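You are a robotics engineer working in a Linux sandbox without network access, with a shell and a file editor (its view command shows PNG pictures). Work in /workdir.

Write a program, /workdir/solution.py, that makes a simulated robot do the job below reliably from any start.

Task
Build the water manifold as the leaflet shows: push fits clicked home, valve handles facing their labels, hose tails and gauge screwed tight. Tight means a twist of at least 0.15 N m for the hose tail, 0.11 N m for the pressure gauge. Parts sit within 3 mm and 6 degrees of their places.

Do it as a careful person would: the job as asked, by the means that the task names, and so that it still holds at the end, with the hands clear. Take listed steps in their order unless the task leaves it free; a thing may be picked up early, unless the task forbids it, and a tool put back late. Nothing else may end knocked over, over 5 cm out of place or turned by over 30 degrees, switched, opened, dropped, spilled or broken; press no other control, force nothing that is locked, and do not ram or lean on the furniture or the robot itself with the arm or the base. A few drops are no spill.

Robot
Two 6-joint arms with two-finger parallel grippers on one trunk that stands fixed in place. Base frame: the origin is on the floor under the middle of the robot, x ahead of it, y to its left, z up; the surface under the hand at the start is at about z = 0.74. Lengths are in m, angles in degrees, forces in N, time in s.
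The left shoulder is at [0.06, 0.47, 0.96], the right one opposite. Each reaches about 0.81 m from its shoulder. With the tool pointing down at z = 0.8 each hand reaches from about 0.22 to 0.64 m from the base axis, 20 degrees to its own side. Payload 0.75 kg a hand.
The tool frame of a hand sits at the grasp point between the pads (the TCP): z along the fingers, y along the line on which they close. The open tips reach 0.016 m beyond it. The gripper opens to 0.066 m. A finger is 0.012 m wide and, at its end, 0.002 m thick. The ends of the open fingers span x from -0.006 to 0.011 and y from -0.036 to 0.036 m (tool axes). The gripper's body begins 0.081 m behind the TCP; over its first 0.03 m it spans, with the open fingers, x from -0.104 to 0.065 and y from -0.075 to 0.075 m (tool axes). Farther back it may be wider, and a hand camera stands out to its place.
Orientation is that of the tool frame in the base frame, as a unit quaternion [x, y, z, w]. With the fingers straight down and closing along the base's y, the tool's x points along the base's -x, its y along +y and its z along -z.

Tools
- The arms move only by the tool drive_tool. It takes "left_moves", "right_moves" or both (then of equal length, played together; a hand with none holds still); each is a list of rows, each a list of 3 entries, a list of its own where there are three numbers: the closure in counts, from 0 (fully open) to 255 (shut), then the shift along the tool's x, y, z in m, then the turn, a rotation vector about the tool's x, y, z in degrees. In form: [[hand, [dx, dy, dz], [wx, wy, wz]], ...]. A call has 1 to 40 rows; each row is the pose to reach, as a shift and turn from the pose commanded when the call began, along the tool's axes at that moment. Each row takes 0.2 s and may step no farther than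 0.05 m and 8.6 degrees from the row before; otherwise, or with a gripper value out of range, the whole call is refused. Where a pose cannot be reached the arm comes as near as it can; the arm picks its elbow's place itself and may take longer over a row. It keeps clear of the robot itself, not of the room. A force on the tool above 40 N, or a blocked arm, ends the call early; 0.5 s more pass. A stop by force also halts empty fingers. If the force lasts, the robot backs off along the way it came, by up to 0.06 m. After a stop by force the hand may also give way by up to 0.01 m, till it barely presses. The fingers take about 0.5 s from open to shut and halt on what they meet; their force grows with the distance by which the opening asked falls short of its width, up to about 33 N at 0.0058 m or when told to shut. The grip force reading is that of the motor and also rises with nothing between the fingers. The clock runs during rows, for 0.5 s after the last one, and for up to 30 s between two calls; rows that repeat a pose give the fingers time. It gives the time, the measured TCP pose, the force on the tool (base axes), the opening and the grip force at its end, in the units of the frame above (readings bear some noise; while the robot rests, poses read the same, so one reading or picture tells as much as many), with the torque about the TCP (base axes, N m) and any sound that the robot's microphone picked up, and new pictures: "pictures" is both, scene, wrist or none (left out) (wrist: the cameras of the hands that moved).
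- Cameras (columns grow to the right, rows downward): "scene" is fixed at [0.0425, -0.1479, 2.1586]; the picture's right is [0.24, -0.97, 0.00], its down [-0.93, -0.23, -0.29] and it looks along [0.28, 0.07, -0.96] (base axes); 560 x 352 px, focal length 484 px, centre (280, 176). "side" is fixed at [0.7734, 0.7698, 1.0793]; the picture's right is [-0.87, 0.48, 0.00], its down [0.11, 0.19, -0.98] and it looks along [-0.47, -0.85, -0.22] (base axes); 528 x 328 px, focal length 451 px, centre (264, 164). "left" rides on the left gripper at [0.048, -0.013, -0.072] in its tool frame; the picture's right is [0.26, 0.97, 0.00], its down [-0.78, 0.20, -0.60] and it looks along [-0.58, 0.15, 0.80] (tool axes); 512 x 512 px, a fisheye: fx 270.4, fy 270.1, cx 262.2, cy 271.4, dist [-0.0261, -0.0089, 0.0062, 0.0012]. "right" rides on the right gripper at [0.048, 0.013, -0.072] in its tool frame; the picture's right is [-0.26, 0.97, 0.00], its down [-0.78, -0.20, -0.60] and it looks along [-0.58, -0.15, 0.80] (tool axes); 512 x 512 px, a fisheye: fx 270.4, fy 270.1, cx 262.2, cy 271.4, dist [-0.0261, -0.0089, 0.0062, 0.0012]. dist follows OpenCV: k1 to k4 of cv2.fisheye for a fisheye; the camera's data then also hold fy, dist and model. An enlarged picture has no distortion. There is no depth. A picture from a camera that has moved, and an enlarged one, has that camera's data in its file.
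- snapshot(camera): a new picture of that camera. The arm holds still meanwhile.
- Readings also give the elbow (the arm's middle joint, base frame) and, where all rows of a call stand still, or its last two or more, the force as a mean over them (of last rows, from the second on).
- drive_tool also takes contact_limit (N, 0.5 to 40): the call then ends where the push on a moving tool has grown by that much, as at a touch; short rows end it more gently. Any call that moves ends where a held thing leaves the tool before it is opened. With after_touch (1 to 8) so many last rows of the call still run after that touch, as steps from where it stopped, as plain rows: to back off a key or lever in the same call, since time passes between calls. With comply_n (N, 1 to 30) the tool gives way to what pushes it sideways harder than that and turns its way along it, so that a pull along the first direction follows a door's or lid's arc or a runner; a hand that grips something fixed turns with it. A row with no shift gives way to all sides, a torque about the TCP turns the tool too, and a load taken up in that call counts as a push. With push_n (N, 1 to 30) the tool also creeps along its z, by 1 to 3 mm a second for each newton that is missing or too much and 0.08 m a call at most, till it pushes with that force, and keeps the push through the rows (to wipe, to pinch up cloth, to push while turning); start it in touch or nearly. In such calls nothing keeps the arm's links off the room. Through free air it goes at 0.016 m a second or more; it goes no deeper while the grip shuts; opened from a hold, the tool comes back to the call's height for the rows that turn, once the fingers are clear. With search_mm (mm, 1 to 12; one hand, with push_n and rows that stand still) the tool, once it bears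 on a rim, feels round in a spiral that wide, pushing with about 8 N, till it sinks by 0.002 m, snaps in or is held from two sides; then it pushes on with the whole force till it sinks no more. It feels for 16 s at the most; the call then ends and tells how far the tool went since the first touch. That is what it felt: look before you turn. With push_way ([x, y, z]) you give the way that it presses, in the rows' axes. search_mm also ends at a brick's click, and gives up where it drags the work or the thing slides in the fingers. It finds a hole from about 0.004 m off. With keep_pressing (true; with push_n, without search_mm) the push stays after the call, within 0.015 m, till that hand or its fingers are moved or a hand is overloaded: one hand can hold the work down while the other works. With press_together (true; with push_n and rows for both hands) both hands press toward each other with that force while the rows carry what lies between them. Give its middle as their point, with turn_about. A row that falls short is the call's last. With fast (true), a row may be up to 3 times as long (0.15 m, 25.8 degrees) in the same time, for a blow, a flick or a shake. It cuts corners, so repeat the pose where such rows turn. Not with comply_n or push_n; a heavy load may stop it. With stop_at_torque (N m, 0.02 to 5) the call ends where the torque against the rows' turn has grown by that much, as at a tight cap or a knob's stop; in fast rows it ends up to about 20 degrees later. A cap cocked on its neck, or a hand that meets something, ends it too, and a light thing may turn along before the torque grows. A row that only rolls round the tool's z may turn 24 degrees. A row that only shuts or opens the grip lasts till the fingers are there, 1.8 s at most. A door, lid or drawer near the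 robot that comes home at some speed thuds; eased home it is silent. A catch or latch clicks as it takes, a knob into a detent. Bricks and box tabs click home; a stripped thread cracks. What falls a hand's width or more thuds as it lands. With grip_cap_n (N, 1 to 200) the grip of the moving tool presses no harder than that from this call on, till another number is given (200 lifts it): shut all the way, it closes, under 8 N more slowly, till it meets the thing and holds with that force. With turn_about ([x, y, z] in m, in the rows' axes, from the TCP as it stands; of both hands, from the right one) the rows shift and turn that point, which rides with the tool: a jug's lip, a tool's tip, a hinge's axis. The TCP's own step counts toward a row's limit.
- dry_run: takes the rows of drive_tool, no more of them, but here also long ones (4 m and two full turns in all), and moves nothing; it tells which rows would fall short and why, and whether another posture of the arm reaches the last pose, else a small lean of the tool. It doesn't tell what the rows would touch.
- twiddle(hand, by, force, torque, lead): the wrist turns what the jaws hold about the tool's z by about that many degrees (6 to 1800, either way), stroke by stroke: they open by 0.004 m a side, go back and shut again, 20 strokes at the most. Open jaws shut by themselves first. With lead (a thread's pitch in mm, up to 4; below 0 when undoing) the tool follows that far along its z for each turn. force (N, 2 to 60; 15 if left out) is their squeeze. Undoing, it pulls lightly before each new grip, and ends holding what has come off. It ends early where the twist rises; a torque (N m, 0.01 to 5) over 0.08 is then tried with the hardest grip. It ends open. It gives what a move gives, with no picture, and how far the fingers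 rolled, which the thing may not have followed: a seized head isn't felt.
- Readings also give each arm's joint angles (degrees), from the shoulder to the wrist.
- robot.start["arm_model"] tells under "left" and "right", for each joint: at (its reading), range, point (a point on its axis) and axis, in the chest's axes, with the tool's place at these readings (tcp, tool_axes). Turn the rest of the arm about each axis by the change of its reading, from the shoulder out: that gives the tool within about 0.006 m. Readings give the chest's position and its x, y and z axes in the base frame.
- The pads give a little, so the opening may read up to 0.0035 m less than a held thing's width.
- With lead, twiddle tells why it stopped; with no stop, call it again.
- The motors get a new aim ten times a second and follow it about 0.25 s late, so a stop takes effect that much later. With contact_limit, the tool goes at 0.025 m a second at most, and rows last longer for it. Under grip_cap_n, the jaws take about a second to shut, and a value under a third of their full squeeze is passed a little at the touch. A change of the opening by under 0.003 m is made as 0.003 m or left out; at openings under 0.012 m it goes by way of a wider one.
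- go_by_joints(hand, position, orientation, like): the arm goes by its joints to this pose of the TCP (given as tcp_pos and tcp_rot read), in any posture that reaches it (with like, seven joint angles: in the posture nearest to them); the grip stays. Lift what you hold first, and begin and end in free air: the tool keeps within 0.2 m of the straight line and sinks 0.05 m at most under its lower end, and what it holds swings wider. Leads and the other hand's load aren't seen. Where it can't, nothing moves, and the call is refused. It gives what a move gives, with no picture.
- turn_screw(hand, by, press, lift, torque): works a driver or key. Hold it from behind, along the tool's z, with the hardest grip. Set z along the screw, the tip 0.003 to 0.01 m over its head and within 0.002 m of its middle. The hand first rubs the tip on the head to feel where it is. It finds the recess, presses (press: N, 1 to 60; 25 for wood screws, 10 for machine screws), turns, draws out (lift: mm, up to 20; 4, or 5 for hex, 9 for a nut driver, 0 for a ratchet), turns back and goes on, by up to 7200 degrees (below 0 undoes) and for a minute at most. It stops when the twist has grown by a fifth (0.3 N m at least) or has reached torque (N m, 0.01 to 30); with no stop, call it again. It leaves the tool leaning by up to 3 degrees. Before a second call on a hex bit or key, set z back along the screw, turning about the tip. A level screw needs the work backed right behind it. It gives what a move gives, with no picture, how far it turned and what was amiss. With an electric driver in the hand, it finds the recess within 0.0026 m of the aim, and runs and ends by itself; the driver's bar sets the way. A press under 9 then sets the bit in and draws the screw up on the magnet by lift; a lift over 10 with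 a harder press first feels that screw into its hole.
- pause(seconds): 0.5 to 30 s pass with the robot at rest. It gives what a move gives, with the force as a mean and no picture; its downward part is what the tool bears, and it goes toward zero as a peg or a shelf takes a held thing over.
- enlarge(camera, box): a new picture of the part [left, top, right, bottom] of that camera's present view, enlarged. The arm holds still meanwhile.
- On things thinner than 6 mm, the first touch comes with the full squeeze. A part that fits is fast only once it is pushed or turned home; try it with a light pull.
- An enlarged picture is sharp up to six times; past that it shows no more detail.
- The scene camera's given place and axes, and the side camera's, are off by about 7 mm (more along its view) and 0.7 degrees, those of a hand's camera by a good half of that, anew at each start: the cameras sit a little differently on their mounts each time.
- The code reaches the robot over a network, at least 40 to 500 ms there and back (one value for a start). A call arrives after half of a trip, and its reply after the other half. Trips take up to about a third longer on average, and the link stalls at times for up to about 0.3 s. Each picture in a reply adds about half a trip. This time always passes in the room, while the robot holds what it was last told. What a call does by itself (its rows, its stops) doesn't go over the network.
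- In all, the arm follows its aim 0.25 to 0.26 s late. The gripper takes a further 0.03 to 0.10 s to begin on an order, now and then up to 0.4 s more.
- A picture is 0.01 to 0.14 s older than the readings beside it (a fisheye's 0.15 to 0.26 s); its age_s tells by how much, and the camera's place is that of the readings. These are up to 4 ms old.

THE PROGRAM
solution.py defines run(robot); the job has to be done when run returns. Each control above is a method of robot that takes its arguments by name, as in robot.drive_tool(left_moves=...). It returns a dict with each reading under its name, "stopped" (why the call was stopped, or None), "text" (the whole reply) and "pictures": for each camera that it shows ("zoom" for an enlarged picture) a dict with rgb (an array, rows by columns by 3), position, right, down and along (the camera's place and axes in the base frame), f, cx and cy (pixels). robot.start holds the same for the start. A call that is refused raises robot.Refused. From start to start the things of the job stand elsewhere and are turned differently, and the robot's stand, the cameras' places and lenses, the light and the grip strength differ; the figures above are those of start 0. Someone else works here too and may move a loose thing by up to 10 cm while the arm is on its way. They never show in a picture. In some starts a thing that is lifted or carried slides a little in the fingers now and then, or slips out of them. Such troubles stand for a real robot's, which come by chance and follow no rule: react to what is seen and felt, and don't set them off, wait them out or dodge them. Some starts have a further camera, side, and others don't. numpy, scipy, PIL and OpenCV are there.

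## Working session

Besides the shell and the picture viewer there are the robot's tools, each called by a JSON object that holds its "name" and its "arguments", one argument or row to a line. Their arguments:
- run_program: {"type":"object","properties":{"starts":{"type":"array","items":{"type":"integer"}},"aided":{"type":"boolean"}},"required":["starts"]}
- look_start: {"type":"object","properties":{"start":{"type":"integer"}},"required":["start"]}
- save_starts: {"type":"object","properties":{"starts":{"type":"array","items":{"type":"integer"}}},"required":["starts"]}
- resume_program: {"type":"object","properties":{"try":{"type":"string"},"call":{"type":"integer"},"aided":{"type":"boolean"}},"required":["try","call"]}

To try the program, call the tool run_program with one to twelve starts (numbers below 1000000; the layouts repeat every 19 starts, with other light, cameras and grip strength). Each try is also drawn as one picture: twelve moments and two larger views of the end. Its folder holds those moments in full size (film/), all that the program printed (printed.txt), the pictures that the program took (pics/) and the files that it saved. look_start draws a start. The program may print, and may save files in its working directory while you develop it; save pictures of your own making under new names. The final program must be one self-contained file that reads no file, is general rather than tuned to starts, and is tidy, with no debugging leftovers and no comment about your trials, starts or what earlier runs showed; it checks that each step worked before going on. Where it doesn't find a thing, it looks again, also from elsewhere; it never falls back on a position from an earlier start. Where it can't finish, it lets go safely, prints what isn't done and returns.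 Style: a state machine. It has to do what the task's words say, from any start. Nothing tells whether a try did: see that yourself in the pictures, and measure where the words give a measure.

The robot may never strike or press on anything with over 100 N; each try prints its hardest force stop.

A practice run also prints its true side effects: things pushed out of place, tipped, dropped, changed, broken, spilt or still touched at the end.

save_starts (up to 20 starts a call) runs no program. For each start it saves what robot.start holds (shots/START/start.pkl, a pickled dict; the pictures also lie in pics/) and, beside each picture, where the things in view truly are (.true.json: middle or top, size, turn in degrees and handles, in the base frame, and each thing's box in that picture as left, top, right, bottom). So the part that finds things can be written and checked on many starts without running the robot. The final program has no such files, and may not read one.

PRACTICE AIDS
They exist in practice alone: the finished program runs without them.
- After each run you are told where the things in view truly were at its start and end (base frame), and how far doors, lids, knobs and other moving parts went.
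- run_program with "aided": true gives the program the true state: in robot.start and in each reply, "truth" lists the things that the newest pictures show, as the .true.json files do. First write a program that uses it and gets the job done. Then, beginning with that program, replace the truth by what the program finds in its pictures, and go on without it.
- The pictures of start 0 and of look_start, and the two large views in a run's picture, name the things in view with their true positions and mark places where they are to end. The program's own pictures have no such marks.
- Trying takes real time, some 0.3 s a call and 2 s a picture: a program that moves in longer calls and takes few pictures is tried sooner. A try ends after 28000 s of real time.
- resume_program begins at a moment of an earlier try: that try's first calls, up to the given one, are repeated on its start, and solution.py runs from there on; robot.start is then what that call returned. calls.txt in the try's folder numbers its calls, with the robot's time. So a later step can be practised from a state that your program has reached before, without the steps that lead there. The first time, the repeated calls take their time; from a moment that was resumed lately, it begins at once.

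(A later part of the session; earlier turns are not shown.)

```bash
cd /workdir && wc -l src/* && cat src/80_builder.py
```

```text
   113 src/00_geometry.py
   159 src/10_shapes.py
   202 src/20_fitting.py
   240 src/30_models.py
   249 src/40_arm.py
   400 src/50_planning.py
   264 src/60_survey.py
   368 src/70_hands.py
   384 src/80_builder.py
  2379 total
# -------------------------------------------------------------------------- the state machine
Thread = collections.namedtuple('Thread', 'pitch turn force torque')
THREADS = {TAIL: Thread(1.9 * MM, 1140, 28, 0.21),      # its turn till tight, the push and the twist to tighten with
           GAUGE: Thread(1.34 * MM, 1080, 14, 0.16)}
PUSHES = (6, 12, 18, 24, 28, 32, 35, 38)
HANDLE_LEAD = 2.5       # a valve is set this far ahead, since tightening its hose tail drags it back
WASHER_DROP = 6 * MM    # a washer's seat lies so deep that the fingers let it go this far above
MOST_TROUBLES, MOST_PICKS = 12, 16      # for one place in the manifold


class Slot:
    """A place in the manifold: where its part ends (goal), where the hand brings it (target), and that part."""

    def __init__(self, kind, below=None, socket=0):
        self.kind, self.below = kind, below
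        top = below.goal @ shift(z=below.kind.length) if below else shift(*np.array([SOCKET_X, socket, SOCKET_TOP]) * MM)
        self.goal = top @ shift(z=-kind.seat)
        self.target = self.goal @ shift(z=WASHER_DROP * (kind is WASHER)) @ rz(HANDLE_LEAD * (kind in VALVES))
        self.part, self.done = None, False
        self.turned = self.troubles = self.picks = 0

    @property
    def name(self):
        return self.kind.name + (f' on the {self.valve.kind.name}' if self.valve and self.valve is not self else '')

    @property
    def valve(self):
        return self if self.kind in VALVES else self.below and self.below.valve


def leaflet_steps():
    """The slots, grouped by the steps of the leaflet."""
    risers = [Slot(kind, socket=y) for kind, y in zip(RISERS + [ADAPTOR], SOCKET_Y)]
    valves = [Slot(kind, riser) for kind, riser in zip(VALVES, risers)]
    washers = [Slot(WASHER, valve) for valve in valves]
    tails = [Slot(TAIL, washer) for washer in reversed(washers)]
    return [risers, valves, washers, tails, [Slot(GAUGE, risers[-1])]]


class Builder:
    """Each state is a method that does one thing, checks it and gives the next state.

    A state that goes wrong raises Trouble, which leads to the state recover."""

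    def __init__(self, robot):
        self.robot = robot
        self.arms = [Arm(robot, side, shift(0.5, 0, TABLE_HEIGHT)) for side in SHOULDER]
        self.plan = Planner(self.arms)
        self.hands = Hands(robot, self.plan)
        self.steps = leaflet_steps()
        self.slots = [slot for step in self.steps for slot in step]
        self.slot, self.leg = self.slots[0], None
        self.sightings = {}         # the board's pose in the frame of each fixed camera
        self.vetted = set()         # loose parts that can still be taken when their turn comes

    def run(self):
        state = self.start
        while state:
            log('##', state.__name__, self.slot.name)  #dev
            try:
                state = state()
            except (Trouble, self.robot.Refused, ValueError, IndexError) as trouble:
                print(f'{self.slot.name}: {trouble}')
                log('TROUBLE', trouble if isinstance(trouble, Trouble) else traceback.format_exc())  #dev
                self.slot.troubles += 1
                state = self.recover if self.slot.troubles < MOST_TROUBLES + 3 else None
        undone = [slot.name for slot in self.slots if not slot.done]
        print('Not done: ' + ', '.join(undone) if undone else 'The manifold is built.')

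    def loose(self):
        return [part for part in self.plan.parts if part.state == 'loose']

    def missing(self):
        """The kinds of the parts whose whereabouts are not known, one entry for each."""
        counts = collections.Counter(slot.kind for slot in self.slots)
        return list((counts - collections.Counter(part.kind for part in self.plan.parts)).elements())

    # ------------------------------------------------------------------------ finding things
    def start(self):
        for arm in self.arms:
            arm.go(PARKED)
        return self.survey

    def survey(self):
        """Finds the board, the leaflet and the loose parts with a fixed camera."""
        self.hands.park(*self.arms)
        for camera in (name for name in ('scene', 'side') if name in self.robot.start['pictures']):
            view = View(self.robot.snapshot(camera=camera)['pictures'][camera])
            seen = find_board(view)
            if seen is not None:
                break
        else:
            raise Trouble('the board is not seen')
        sharp = stitched_view(self.robot, camera, view, seen)
        seen = refine([sharp], BOARD, seen, spread(2, 0.2), [(TABLE, seen)], pitch=6).T
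        self.follow_board(camera, level_board(view, seen))
        evidence = Evidence(sharp, seen, [(self.hands.fixed() + TRIM, seen)] + self.hands.scenery(seen, *self.loose()))
        leaflet = evidence.leaflet()
        self.plan.leaflet = [box((0, 30), (-215, 215), (-10, 305)).moved(leaflet)]
        evidence.explain([cuboid(*LEAFLET, 'paper')], leaflet)
        for part in self.loose():
            if evidence.hides(part.kind, part.T) > 0.35 or evidence.cover(part.kind, part.T) > 0.4:
                evidence.explain(part.solids, part.T)
            else:
                self.plan.parts.remove(part)
        self.plan.parts += evidence.parts(self.missing())
        log('survey', len(self.plan.parts), 'missing', [kind.name for kind in self.missing()])  #dev
        return self.calibrate if any(arm.mount is None for arm in self.arms) else self.choose

    def follow_board(self, camera, board):
        """Lets the arms know where the board is, or how it has slid since this camera last saw it."""
        slide = inv(self.sightings.get(camera, board)) @ board
        log('board', board[:2, 3].round(3), show(slide))  #dev
        for arm in self.arms:
            arm.board = arm.board @ slide if self.sightings else board
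            arm.cov[6:, 6:] += np.diag(untwist(slide) ** 2)
        self.sightings[camera] = board

    def calibrate(self):
        """Each arm looks at the board from three sides."""
        for arm, side in zip(self.arms, (1, -1)):
            for target, azimuth, lean in (((-0.07, 0.18, 0.02), -20, 15), ((0.01, 0.08, 0.06), -10, 45),
                                          ((-0.03, 0.15, 0.02), -70, 30)):
                self.hands.go_and_look([arm], np.multiply(target, (1, side, 1)), azimuth * side, lean, 0.16)
            log('calibrated', arm.side, arm.offsets.round(2))  #dev
            if arm.mount is None:
                raise Trouble(f'the {arm.side} hand cannot look at the board')
        return self.choose

    def search(self):
        """Looks over the board through the hands' cameras for a part that the fixed camera does not show."""
        spots = list(itertools.product((0.11, -0.13), (0.12, -0.12, 0.35, -0.35)))
        for x, y in spots[::-1 if self.slot.troubles % 2 else 1]:
            arm, view = self.hands.go_and_look(self.arms, (x, y, 0.02), 0, 10, 0.2)
            if arm:
                self.plan.parts += self.hands.evidence(arm, view).parts(self.missing())
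                if any(part.kind is self.slot.kind for part in self.loose()):
                    return self.choose
        self.slot.troubles += 3
        raise Trouble('it is nowhere to be seen')

    # ------------------------------------------------------------------------------ deciding
    def choose(self):
        """Picks the next place in the leaflet's order, and the next leg of a part's way to it."""
        step = next((step for step in self.steps if not all(slot.done for slot in step)), [])
        slots = [slot for slot in step if not slot.done and slot.troubles < MOST_TROUBLES and slot.picks < MOST_PICKS]
        if not slots:
            return self.finish
        self.slot = slot = min(slots, key=lambda slot: slot.troubles // 3)
        if slot.part:
            return self.secure
        parts = sorted((p for p in self.loose() if p.kind is slot.kind), key=lambda p: norm(p.middle - slot.goal[:3, 3]))
        if not parts:
            return self.search
        self.leg = self.early_leg(step) or self.next_leg(parts) or self.clearing_leg(parts)
        if not self.leg:
            self.plan.parts.remove(parts[0])
            raise Trouble('there is no way to take it')
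        log('== leg', self.leg.part.kind.name, round(self.leg.cost, 1), self.leg.arm.side, self.leg.place is slot.target, (self.leg.part.middle * 1000).round(), (self.leg.place[:3, 3] * 1000).round())  #dev
        return self.pick

    def next_leg(self, parts):
        legs = []
        for part in parts:
            legs.append(self.plan.route(part, self.slot.target))
            if legs[-1].cost < 5:
                break
        best = min(legs, key=lambda leg: leg.cost)
        return best if best.arm else None

    def last_slot(self, kind):
        return [slot for slot in self.slots if slot.kind is kind and not slot.part][-1]

    def early_leg(self, step):
        """Moves a part of a later step out from where the growing manifold would shut it in."""
        for part in self.loose():
            if part not in self.vetted and self.last_slot(part.kind) not in step:
                self.vetted.add(part)
                slot = self.last_slot(part.kind)
                later = [b.moved(s.goal) for s in self.slots[:self.slots.index(slot)] if not s.part for b in s.kind.blocks]
                now = self.plan.obstacles(part)
                then = self.plan.least_pick_cost(part, now + later)
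                if then > 8 and then > self.plan.least_pick_cost(part, now) + 3:
                    leg = self.plan.route(part, slot.target, later=later)
                    if leg.arm:
                        self.vetted.remove(part)
                        return leg
        return None

    def clearing_leg(self, parts):
        """Moves another loose part out of the way of one that is wanted."""
        for part in parts:
            near = sorted((p for p in self.loose() if p is not part and norm(p.middle - part.middle) < 0.2),
                          key=lambda p: norm(p.middle - part.middle))
            zone = [drum(0, 25, 90).moved(shift(*part.middle[:2]))]
            for spared in [[p] for p in near] + [near] * (len(near) > 1):
                if self.plan.route(part, self.slot.target, spared).arm:
                    for other in spared:
                        leg = self.plan.route(other, self.last_slot(other.kind).target, later=zone)
                        if leg.arm:
                            return leg
        return None

    # ------------------------------------------------------------------------- moving a part
    def pick(self):
        _, part, arm, place = self.leg
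        self.slot.picks += 1
        if not self.hands.pick(arm, part, place, place is self.slot.target):
            return self.choose
        if place is not self.slot.target:
            return self.set_down
        return self.drop_in if part.kind is WASHER else self.fit

    def set_down(self):
        self.hands.set_down(self.leg.arm, self.leg.place)
        return self.choose

    def fit(self):
        """Pushes the held part home till it snaps, or stands it on its thread."""
        hands, arm, slot, kind, part = self.hands, self.leg.arm, self.slot, self.slot.kind, self.leg.part
        thread, carrier = THREADS.get(kind), (slot.valve if kind is TAIL else slot.below)
        for nudge in (0, 1.5 * MM, -1.5 * MM):
            place, aside, opening = hands.offer(arm, slot.target, kind.seat, carrier and carrier.part)
            mouth = shift(*aside + nudge * unit(place[:2, 3] - arm.camera()[:2, 3])) @ place
            hands.enter(arm, mouth, kind.seat, 0.003 if kind is GAUGE else 0.007)
            arm.heard = ''
            for force in PUSHES if thread is None else (2, 4, 6):
                inside = hands.height(arm, place) < kind.seat - 0.004
                if 'snap' in arm.heard or (force > 24 and not inside):
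                    break
                hands.push(arm, place if inside else mouth, force)
            hands.ease(arm)
            height = hands.height(arm, place)
            state(arm, hands, place, 'eased')  #dev
            if 'snap' in arm.heard if thread is None else height < kind.seat - 2.5 * MM:
                slot.part, slot.turned = part, 0
                hands.let_go(arm, opening, 'laid' if thread else 'fast')
                part.T = upright_to(part.T, shift(z=thread.pitch * thread.turn / 360 if thread else 0) @ slot.goal)
                return self.check_fit
            arm.line(lifted(place) @ inv(hands.in_hand), pace=0.004)
            if kind is RISERS[0] and height < 0.004:        # its band is so near its middle that its ends look alike
                hands.in_hand, part.tried = kind.reversed(hands.in_hand), True
                raise Trouble('it does not snap in with this end')
        raise Trouble('it does not go home')

    def drop_in(self):
        """Lets the held washer go in the valve's mouth, with the fingers just clear of the rim."""
        hands, arm, slot = self.hands, self.leg.arm, self.slot
        height = min(WASHER_DROP + np.array([-1.5, 0, 1.5, 3]) * MM, key=lambda h: h / MM + self.plan.placing(
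            arm, hands.held, hands.in_hand, hands.width, shift(z=h) @ slot.goal, True)[0])
        place, aside, opening = hands.offer(arm, shift(z=height) @ slot.goal, WASHER.seat - height, slot.below.part)
        hands.enter(arm, shift(*aside) @ place, WASHER.seat - height, WASHER.seat - height)
        slot.part = hands.held
        hands.let_go(arm, opening, 'laid')
        slot.part.T = slot.goal
        return self.check_fit

    def check_fit(self):
        """Makes sure by a picture that the part stands where it was left."""
        slot, part = self.slot, self.slot.part
        T = self.inspect(self.leg.arm, slot)
        if T is None or norm(T[:3, 3] - part.T[:3, 3]) > 0.004 or angle_between(T[:3, 2], [0, 0, 1]) > 10:
            slot.part, part.state = None, 'loose'
            if T is None:
                self.plan.parts.remove(part)
            else:
                part.T = T
            raise Trouble('it does not sit in its place')
        part.T = upright_to(T, part.T)
        return self.secure

    def inspect(self, arm, slot):
        """Measures the part in a slot from where the arm is, or else from in front; gives its pose or None."""
        T, sure = self.hands.see_standing(arm, slot.part, slot.goal) if arm else (None, False)
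        facing = T is None or slot.kind.is_round or abs(heading(T[:3, 0])) < 20
        if T is None or (facing and not sure and not slot.kind.is_round):
            arm, _ = self.hands.go_and_look(self.arms, slot.part.middle, 0, 50, 0.08)
            T = self.hands.see_standing(arm, slot.part, slot.goal)[0] if arm else T
        return T

    # ---------------------------------------------------------------------------- turning it
    def secure(self):
        """Leads on to what a part still needs once it is in its place."""
        if self.slot.kind in VALVES:
            return self.face_label
        if self.slot.kind in THREADS:
            return self.screw if self.slot.part.state == 'laid' else self.check_tight
        self.slot.done = True
        return self.choose

    def turn_valve(self, slot, target, within):
        """Turns a valve on its riser till its handle is seen to point that way."""
        part = slot.part
        for _ in range(8):
            angle = wrap(target - heading(part.T[:3, 0]))
            if abs(angle) < within:
                return
            stroke = self.hands.take_standing(part, angle)
            part.T = part.T @ rz(self.hands.wrench_on(stroke, part.kind, stroke.angle, 2)[0])
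            self.hands.withdraw(stroke.arm, stroke.opening)
            self.see_valve(stroke.arm, slot)
        raise Trouble(f'the handle of the {part.kind.name} does not face its label')

    def see_valve(self, arm, slot):
        T = self.inspect(arm, slot)
        if T is None or abs(T[2, 3] - slot.goal[2, 3]) > 0.003:
            raise Trouble(f'the {slot.kind.name} is not seen in its place')
        slot.part.T = upright_to(T, slot.goal)

    def face_label(self):
        if self.slot.troubles:
            self.see_valve(None, self.slot)
        self.turn_valve(self.slot, HANDLE_LEAD, 2)
        self.slot.done = True
        return self.choose

    def screw(self):
        """Screws a part down stroke by stroke, the last of them slowly, till the twist stops two in a row.

        Bearing down on it keeps the push fit below from turning along."""
        slot, part, thread = self.slot, self.slot.part, THREADS[self.slot.kind]
        stroke, stops = self.hands.take_standing(part, -thread.turn), 0
        while stops < 2 or (stops < 4 and slot.turned < thread.turn - 10):
            free = thread.turn - 70 - slot.turned
            if free < -400:
                raise Trouble('its thread does not take')
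            if free > 10 and not stops:
                options = dict(angle=max(stroke.angle, -free), force=9, stop_at_torque=0.15)
            else:
                options = dict(angle=max(stroke.angle, -20 if stops else -58), force=thread.force,
                               stop_at_torque=thread.torque, pace=1.0 if stops else 1.5)
            turned, stopped = self.hands.wrench_on(stroke, part.kind, **options)
            stops = (stops if turned > -12 else 0) + 1 if stopped else 0
            slot.turned -= turned
            sunk = shift(z=max(turned / 360 * thread.pitch, slot.goal[2, 3] - part.T[2, 3]))
            part.T, stroke = sunk @ part.T, stroke._replace(axis=sunk @ stroke.axis, tool=sunk @ stroke.tool)
            self.hands.swing(stroke, turned, 0, pictures='wrist')  #dev
            tell(stroke.arm, part, f'total {slot.turned:.0f}')  #dev
            turned = 0  #dev
            self.hands.swing(stroke, turned, 0)
        self.hands.withdraw(stroke.arm, stroke.opening)
        T = self.inspect(stroke.arm, slot)
        if T is None or T[2, 3] - slot.goal[2, 3] > 2.5 * MM:
            raise Trouble('it jams before it is home')
        part.T, part.state = slot.goal, 'fast'
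        return self.check_tight

    def check_tight(self):
        """Turns the valve under a hose tail back to its label, should tightening have dragged it too far."""
        if self.slot.valve:
            self.see_valve(None, self.slot.valve)
            self.turn_valve(self.slot.valve, 0, 3.5)
        self.slot.done = True
        return self.choose

    # ------------------------------------------------------------------- trouble, and the end
    def recover(self):
        """Puts a held part back and frees the hand, so that everything can be looked at anew."""
        hands = self.hands
        self.plan.regret()
        for arm in (arm for arm in self.arms if np.abs(arm.q - PARKED).max() > 5):
            part = hands.held
            if part and arm.opening > hands.width / 2:
                try:
                    hands.put_back(arm)
                    continue
                except Trouble as trouble:
                    print(f'The {part.kind.name} could not be put back: {trouble}')
            if hands.held:
                hands.held = None
                self.plan.parts.remove(part)
            arm.grip(min(arm.opening + 0.008, WIDEST), 200, hold=1)
            if clearance(arm.tool()[None], arm.opening, SUPPORTS + self.plan.obstacles())[0] < 0.015:
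                away = backed_off(arm.tool())
                if np.isfinite(joint_cost(arm.joints(away))):
                    arm.line(away, pace=0.014)
        return self.survey if self.slot.troubles <= MOST_TROUBLES else self.choose

    def finish(self):
        self.hands.park(*self.arms)


def run(robot):
    Builder(robot).run()
```

```bash
cd /workdir && cat src/70_hands.py
```

```text
# ------------------------------------------------------------------------------------ looking
PARKED = np.array([84.0, -40, 128, 0, 88, 0])
LEAST_SHARE, GOOD_SHARE = 0.35, 0.6         # of a part's edges, for it to count as seen, and as seen beyond doubt


class Eyes:
    """Measures through the cameras of the hands, and keeps track of what a hand holds."""

    def __init__(self, robot, plan):
        self.robot, self.plan, self.arms = robot, plan, plan.arms
        self.held = self.in_hand = None     # the part in a hand, and its pose in the tool's frame

    def find_mount(self, arm):
        """Where the hand camera really sits, from where it sees the open finger tips.

        The brighter of two pictures, pixel by pixel, leaves little but the fingers dark."""
        picture = dict(arm.grip(WIDEST, 200, hold=1, pictures='wrist')['pictures'][arm.side])
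        if self.robot.start[arm.side + '_opening'] > WIDEST - MM and arm.side in self.robot.start['pictures']:
            picture['rgb'] = np.maximum(picture['rgb'], self.robot.start['pictures'][arm.side]['rgb'])
        view = View(picture)
        stated = inv(view.stated) @ forward(arm.side, arm.q)
        tips = finger_solids(WIDEST, FINGER[:2], 0)
        starts = [search([view], tips, shift(z=k * 0.006) @ stated, spread(3, 0.1, inv(stated))) for k in range(-2, 3)]
        fits = [refine([view], tips, stated, spread(4, 0.3, inv(stated)), start=start) for start in starts]
        arm.mount = max(fits, key=lambda fit: fit.share).T
        log('mount', arm.side, [round(fit.share, 2) for fit in fits], show(inv(stated) @ arm.mount))  #dev

    def fixed(self, *spared):
        """The solids of the board, with the bodies of the parts that are fast on it."""
        return BOARD + [p.solids[0].moved(p.T) for p in self.plan.parts if p.state == 'fast' and p not in spared]

    def scenery(self, seen, *spared):
        """What a camera that sees the board at that pose may see besides the fixed solids."""
        parts = [p for p in self.plan.parts if p not in spared and p is not self.held]
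        return [(TABLE, seen)] + [(p.solids[p.state == 'fast':], seen @ p.T) for p in parts]

    def around(self, arm, *spared):
        """The same for a hand's camera, with the fingers and what they hold."""
        bodies = self.scenery(inv(arm.camera()), *spared) + [(finger_solids(arm.opening), arm.mount)]
        if self.held and self.held not in spared:
            bodies.append((self.held.solids, arm.mount @ self.in_hand))
        return bodies

    def evidence(self, arm, view, *spared):
        seen = inv(arm.camera())
        evidence = Evidence(view, seen, [(self.fixed(*spared) + TRIM, seen)] + self.around(arm, *spared), arm.tint)
        arm.tint = evidence.tint
        return evidence

    def fit(self, arm, view, part, T, doubt):
        """Fits a part that is expected at T on the board; gives its pose there and the fit."""
        seen = inv(arm.camera())
        fit = align([view], part.solids, seen @ T, doubt, self.around(arm, part) + [(self.fixed(part), seen)])
        return arm.camera() @ fit.T, fit

    def look(self, arm):
        """Takes a picture once the arm is at rest, and corrects the arm's calibration by the board in it."""
        if arm.side not in arm.reply.get('pictures', {}):
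            arm.send([arm.command] * 2, pictures='wrist')
        view = View(arm.reply['pictures'][arm.side])
        doubt = 2 * arm.board_doubt() + spread(1.5, 0.5, arm.tool())
        at_hand = adjoint(inv(arm.tool())) @ doubt @ adjoint(inv(arm.tool())).T
        unsure = np.trace(at_hand[:3, :3]) > (4.5 * MM) ** 2
        for method in (refine, align)[int(unsure):]:
            fit = method([view], self.fixed(), inv(arm.camera()), doubt, self.around(arm))
            log('    look', arm.side, method.__name__, round(fit.share, 2), round(fit.count), show(inv(arm.tool()) @ arm.camera() @ fit.T @ arm.tool()))  #dev
            if fit.share > 0.55 and fit.count > 60:
                arm.calibrate(fit)
                break
        return view

    def close_up(self, arm, view, points, margin):
        """An enlarged picture of some points on the board, with a margin around them."""
        seen = apply(inv(arm.camera()), np.reshape(points, (-1, 3)))
        uv, reach = view.project(seen), view.f * margin / norm(seen, axis=1)[:, None]
        low, high = (uv - reach).min(0), (uv + reach).max(0)
        half = np.clip((high - low).max() / 2, 45, 150)
        corner = np.clip((low + high) / 2 - half, 0, view.size - 2 * half)
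        box = np.r_[corner, corner + 2 * half].round().astype(int).tolist()
        return View(self.robot.enlarge(camera=arm.side, box=box)['pictures']['zoom'])

    def locate(self, arm, part):
        """Corrects a resting part's pose by a close look, or forgets the part if it is not there."""
        kind, view = part.kind, self.look(arm)
        for _ in range(3):
            before = part.middle
            close = self.evidence(arm, self.close_up(arm, view, before, kind.size + 0.015), part)
            guesses = [part.T, *part.others] + [kind.reversed(part.T)] * (kind.family == 'riser')
            poses, share = close.judge(kind, [guesses], 4)
            log('locate', kind.name, close.table, round(close.cover(kind, poses[0]), 2), show(inv(shift(*before)) @ poses[0] @ inv(part.T) @ shift(*before)))  #dev
            if share < GOOD_SHARE:
                options = [close.measure(kind, close.scan(kind, seed)) for seed in close.seeds(kind)[:2]]
                poses, share = close.judge(kind, [[poses[0]] + [found[0] for found, _ in options]], 2)
                log('  again', close.table, round(close.cover(kind, poses[0]), 2), show(inv(shift(*before)) @ poses[0] @ inv(part.T) @ shift(*before)))  #dev
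            note_fit(self, arm, close.view, part, part.T, poses[0], share)  #dev
            if share < LEAST_SHARE or close.cover(kind, poses[0]) < 0.05:
                break
            swapped = part.tried and poses[0][:3, 2] @ part.T[:3, 2] < 0
            part.T, part.others = kind.reversed(poses[0]) if swapped else poses[0], ()
            tell(arm, part)  #dev
            if norm(part.middle - before) < 0.008:
                return
        self.plan.parts.remove(part)
        raise Trouble(f'the {kind.name} is not where it was seen')

    def see_held(self, arm, view, mm, degrees):
        """Measures how the held part sits between the fingers; it may have slid there."""
        part, T = self.held, arm.tool() @ self.in_hand
        close, fits = self.close_up(arm, view, apply(T, part.kind.corners), 0.008), []
        for mm, degrees, discount in ((mm, degrees, 0), (6, 14, 0.06)):
            doubt = spread([mm, 0.5, mm], [1, degrees, 1], inv(self.in_hand))
            found, fit = self.fit(arm, close, part, T, doubt + spread(0, [0, 0, degrees * (not part.kind.is_round)]))
            log('held', part.kind.name, round(fit.share, 2), round(fit.count), show(inv(arm.tool()) @ found @ inv(self.in_hand)))  #dev
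            fits.append((fit.share - discount, found))
            if fit.share > GOOD_SHARE + 0.1:
                break
        share, found = max(fits, key=lambda option: option[0])
        note_fit(self, arm, close, part, T, found, share)  #dev
        if share < LEAST_SHARE:
            raise Trouble(f'the {part.kind.name} is not seen in the hand')
        self.in_hand = inv(arm.tool()) @ found

    def see_manifold(self, arm, view, point, reach=0.03):
        """How far from its nominal place this arm now finds a point of the manifold, and the close-up of it."""
        close = self.close_up(arm, view, point, reach)
        doubt = arm.board_doubt() + spread(0.7, 0.1, shift(*point))
        fit = refine([view, close], self.fixed(), inv(arm.camera()), doubt, self.around(arm), reaches=(6, 3))
        log('    shift', round(fit.share, 2), round(fit.count), ((apply(arm.camera() @ fit.T, point) - point) * 1000).round(1))  #dev
        if fit.share < LEAST_SHARE:
            raise Trouble('the manifold is not where it was seen')
        return shift(*apply(arm.camera() @ fit.T, point) - point), close

    def see_standing(self, arm, part, goal):
        """Measures a part that stands in or near its place; gives its pose and whether a handle showed well."""
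        kind = part.kind
        moved, close = self.see_manifold(arm, self.look(arm), part.middle, kind.size + 0.008)
        T = moved @ upright_to(part.T, shift(*goal[:2, 3], part.T[2, 3]))
        evidence = self.evidence(arm, close, part)
        if not kind.is_round:
            T = T @ rz(max(np.arange(-180, 180, 6.0), key=lambda a: evidence.cover(kind, T @ rz(a)) - abs(a) / 2000))
        found, fit = self.fit(arm, close, part, T, spread([1, 1, 2.5], [1.5, 1.5, 5]))
        log('  standing', kind.name, round(fit.share, 2), round(evidence.cover(kind, found), 2), show(inv(goal) @ inv(moved) @ found), deg(np.sqrt(fit.cov[5, 5])).round(2))  #dev
        note_fit(self, arm, close, part, T, found, fit.share)  #dev
        tell(arm, part)  #dev
        if fit.share < LEAST_SHARE:
            return None, False
        return inv(moved) @ found, fit.share > 0.55 and fit.cov[5, 5] < rad(0.5) ** 2


# ----------------------------------------------------------------------------------- handling
Stroke = collections.namedtuple('Stroke', 'arm axis tool width opening angle')


class Hands(Eyes):
    """Moves the arms among the parts, and the parts with them."""

    def __init__(self, robot, plan):
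        super().__init__(robot, plan)
        self.width = self.taken_at = None   # of the grip on the held part

    def travel(self, arm, q):
        """Takes an arm to joint angles by a free path, with the other arm out of the way."""
        if not np.isfinite(q).all():
            raise Trouble(f'the {arm.side} arm cannot reach there')
        if q is not PARKED:
            self.park(*(other for other in self.arms if other is not arm))
        for stop in self.plan.path(arm, q, [part_spheres(self.held.kind, self.in_hand)] if self.held else []):
            if self.held:
                arm.glide(stop)
            else:
                arm.go(stop)

    def park(self, *arms):
        for arm in arms:
            if np.abs(arm.q - PARKED).max() > 5:
                self.travel(arm, PARKED)

    def go_and_look(self, arms, target, azimuth, lean, distance):
        """Points the best placed of the arms' cameras at a target; gives that arm and its view."""
        views = [self.plan.viewpoint(arm, target, azimuth, lean, distance) for arm in arms]
        (cost, q), arm = min(zip(views, arms), key=lambda option: option[0][0])
        if np.isinf(cost):
            return None, None
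        self.travel(arm, q)
        if arm.mount is None:
            self.find_mount(arm)
        return arm, self.look(arm)

    def approach(self, arm, tool, q, opening):
        """Brings the open fingers before a grip."""
        self.travel(arm, arm.joints(backed_off(tool), q[4] < 0))
        arm.grip(opening, 200, hold=1, pictures='wrist')

    @staticmethod
    def reach(arm, tool):
        """Moves the open fingers in around a part."""
        arm.line(tool @ shift(z=-0.03))
        arm.line(tool, pace=0.012)
        if norm(arm.tool()[:3, 3] - tool[:3, 3]) > 0.007:
            raise Trouble(f'something is in the way of the {arm.side} hand')
        miss = arm.settle(np.zeros(3), tool[:3, 3], 1.2 * MM, 2)
        log('   reach miss', (miss * 1000).round(1), 'lean', angle_between(tool[:3, 2], [0, 0, -1]).round(), arm.q.round())  #dev

    @staticmethod
    def clasp(arm, kind, width):
        """Shuts the fingers on a part."""
        arm.grip(0, kind.squeeze, hold=1)
        if not -0.007 < arm.opening - width < 0.003:
            raise Trouble(f'the fingers did not close on the {kind.name}')

    @staticmethod
    def withdraw(arm, opening):
        """Opens the fingers and backs away along them."""
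        arm.grip(opening, 200, hold=1)
        arm.line(backed_off(arm.tool()), pace=0.014, hold=2, pictures='wrist')

    def pick(self, arm, part, place, fitting):
        """Takes a part with a grip that suits the place it is bound for, and lifts it.

        Gives False if a close look shows that it lies otherwise, so that there is no such grip."""
        kind, near = part.kind, None
        for _ in range(5):
            grip = self.plan.grip(arm, part, place, fitting, near)
            if grip is None:
                return False
            tool, q, self.width, opening = grip
            if near is not None and np.abs(q - near).max() < 20:
                break
            self.approach(arm, tool, q, opening)
            self.locate(arm, part)
            near = q
        else:
            raise Trouble(f'the {kind.name} looks different from each side')
        if abs(arm.opening - opening) > 2 * MM:
            arm.grip(opening)
        self.reach(arm, tool)
        self.clasp(arm, kind, self.width)
        log('pick', kind.name, arm.side, 'width', self.width, arm.opening, arm.reply[arm.side + '_finger_force'])  #dev
        self.held, self.in_hand, self.taken_at, part.state = part, inv(tool) @ part.T, (tool, q), 'held'
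        if kind is WASHER:
            across, squash = self.in_hand[1, :3] * [1, 1, 0], 1 - (arm.opening + 0.5 * MM) / self.width
            part.solids = [WASHER.solids[0].moved(pose(np.eye(3) - squash * np.outer(across, across), (0, 0, 0)))]
        arm.line(lifted(arm.tool()), pace=0.015, hold=2, pictures='wrist')
        self.see_held(arm, self.look(arm), 3, 6)
        return True

    def carry(self, arm, place, height, fitting=False):
        """Brings the held part over a place; gives the tool's pose there and how wide to open."""
        cost, tool, q, opening = self.plan.placing(arm, self.held, self.in_hand, self.width, place, fitting)
        if np.isinf(cost):
            raise Trouble(f'the {self.held.kind.name} cannot be held at its place')
        self.travel(arm, arm.joints(lifted(tool), q[4] < 0))
        arm.line(shift(z=height) @ tool, hold=2, pictures='wrist')
        return tool, opening

    def let_go(self, arm, opening, state):
        part = self.held
        part.T, part.state, part.solids, self.held = arm.tool() @ self.in_hand, state, part.kind.solids, None
        self.withdraw(arm, opening)

    def lower(self, arm, T, opening):
        """Lets the held part down till it rests at T, and leaves it there."""
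        part, low = self.held, shift(z=-0.3 * MM) @ T
        arm.line(low @ inv(self.in_hand), pace=0.005)
        miss = arm.settle(self.in_hand[:3, 3], low[:3, 3], MM, 2)
        log('set down', (miss * 1000).round(1), arm.force.round(1))  #dev
        self.let_go(arm, opening, 'loose')
        part.T = T

    def set_down(self, arm, place):
        part = self.held
        tool, opening = self.carry(arm, place, 0.015)
        self.see_held(arm, self.look(arm), 1.5, 3)
        self.lower(arm, upright_to(tool @ self.in_hand, place), opening)
        self.locate(arm, part)

    def put_back(self, arm):
        """Returns the held part to where it was taken."""
        tool, q = self.taken_at
        self.travel(arm, arm.joints(lifted(tool), q[4] < 0))
        corners = apply(tool @ self.in_hand, self.held.kind.corners)
        rise = np.clip((ground(corners[:, :2], -2 * MM) - corners[:, 2]).max(), 0, 0.02)
        self.lower(arm, shift(z=rise) @ tool @ self.in_hand, open_width(self.width, FINGER_GAPS[1]))

    def offer(self, arm, goal, height, carrier):
        """Holds the part over the mouth of its place, which lies so high over the goal and may be a carrier's.

        Gives the part's pose at the goal as this arm finds it, the mouth's offset and how wide to open there."""
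        tool, opening = self.carry(arm, goal, height + 0.008, True)
        view = self.look(arm)
        self.see_held(arm, view, 1.5, 3)
        moved, close = self.see_manifold(arm, view, goal[:3, 3] + [0, 0, height - 0.012])
        aside = np.zeros(2)
        if carrier:
            socket = inv(carrier.T) @ shift(*carrier.T[:2, 3], SOCKET_TOP * MM)
            found, fit = self.fit(arm, close, carrier, moved @ carrier.T, spread(0.3, [1, 1, 0.5], socket))
            aside = (apply(found @ inv(carrier.T), carrier.mouth) - apply(moved, carrier.mouth))[:2] * (fit.share > 0.5)
            log('    carrier', round(fit.share, 2), (aside * 1000).round(1))  #dev
        return upright_to(tool @ self.in_hand, moved @ goal), aside, opening

    def enter(self, arm, place, height, depth):
        """Lines the held part up so high over a place, and lowers it by the depth."""
        arm.line(shift(z=height + 0.003) @ place @ inv(self.in_hand), pace=0.004)
        arm.settle(self.in_hand[:3, 3], place[:3, 3] + [0, 0, height + 0.002], 0.8 * MM, 2)
        state(arm, self, place, 'offered')  #dev
        arm.line(shift(z=height - depth) @ place @ inv(self.in_hand), pace=0.003)
        state(arm, self, place, 'lowered')  #dev

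    def height(self, arm, place):
        return (arm.tool() @ self.in_hand)[2, 3] - place[2, 3]

    @staticmethod
    def bearing_down(arm, axis, force):
        """The wrench about the TCP of a push down an upright axis."""
        return np.r_[0, 0, -force, np.cross(axis[:3, 3] - arm.tool()[:3, 3], [0, 0, -force])]

    def push(self, arm, place, force):
        """Pushes the held part a step down toward its place, with about that force."""
        tool = shift(z=self.height(arm, place) - 0.003) @ place @ inv(self.in_hand)
        arm.follow([arm.joints(tool)], hold=1, wrench=self.bearing_down(arm, place, force))
        state(arm, self, place, f'push {force}')  #dev
        if arm.opening < self.width / 2:
            raise Trouble(f'the {self.held.kind.name} slipped out of the fingers')

    @staticmethod
    def ease(arm):
        """Takes the push off, and leaves the hand where it is."""
        arm.way *= 0.3
        arm.follow([arm.q], wrench=np.zeros(6))

    def take_standing(self, part, angle):
        """Puts open fingers around a part on the manifold, to turn it by the angle or a part of it."""
        stroke = self.plan.stroke(part, angle)
        if stroke is None:
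            raise Trouble(f'no grip to turn the {part.kind.name}')
        arm, tool, q, width, opening, angle = stroke
        self.approach(arm, tool, q, opening)
        moved = self.see_manifold(arm, self.look(arm), part.middle - [0, 0, 0.012])[0]
        self.reach(arm, moved @ tool)
        log('  stroke', arm.side, 'width', width, 'angle', round(angle, 1))  #dev
        return Stroke(arm, moved @ part.T, moved @ tool, width, opening, angle)

    @staticmethod
    def swing(stroke, start, end, pace=6.5, **options):
        """Turns the hand about the stroke's axis from one angle to another; gives the angle reached."""
        arm, axis, tool = stroke[:3]
        angles = np.linspace(start, end, int(abs(end - start) / pace) + 2)[1:]
        arm.follow(arm.joints(axis @ rz(angles) @ inv(axis) @ tool), **options)
        middle = (start + end) / 2
        return middle + wrap(heading((arm.tool() @ inv(tool))[:3, 0]) - middle)

    def wrench_on(self, stroke, kind, angle, force, **options):
        """Grips, bears down, turns and lets go; gives the angle turned and whether the twist stopped the turn."""
        arm = stroke.arm
        self.clasp(arm, kind, stroke.width)
        for share in (0.5, 1) if force > 10 else ():
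            stroke = stroke._replace(tool=shift(z=-0.5 * MM) @ stroke.tool)
            self.swing(stroke, 0, 0, hold=1, wrench=self.bearing_down(arm, stroke.axis, share * force))
        before = arm.torque[2], arm.force[2]  #dev
        turned = self.swing(stroke, 0, angle, wrench=self.bearing_down(arm, stroke.axis, force), **options)
        stopped = arm.reply['stopped']
        log(f'  turned {turned:.1f} of {angle:.1f} F{force} {bool(stopped)} tz {before[0]:.2f} {arm.torque[2]:.2f} Fz {before[1]:.0f} {arm.force[2]:.0f}', show(inv(stroke.axis @ rz(turned)) @ arm.tool() @ inv(stroke.tool) @ stroke.axis), arm.opening)  #dev
        if stopped and 'torque' not in stopped:
            raise Trouble(f'the {arm.side} arm was {stopped}')
        if not stopped:
            self.ease(arm)
        arm.grip(stroke.opening, 200, hold=1)
        return turned, bool(stopped)
```

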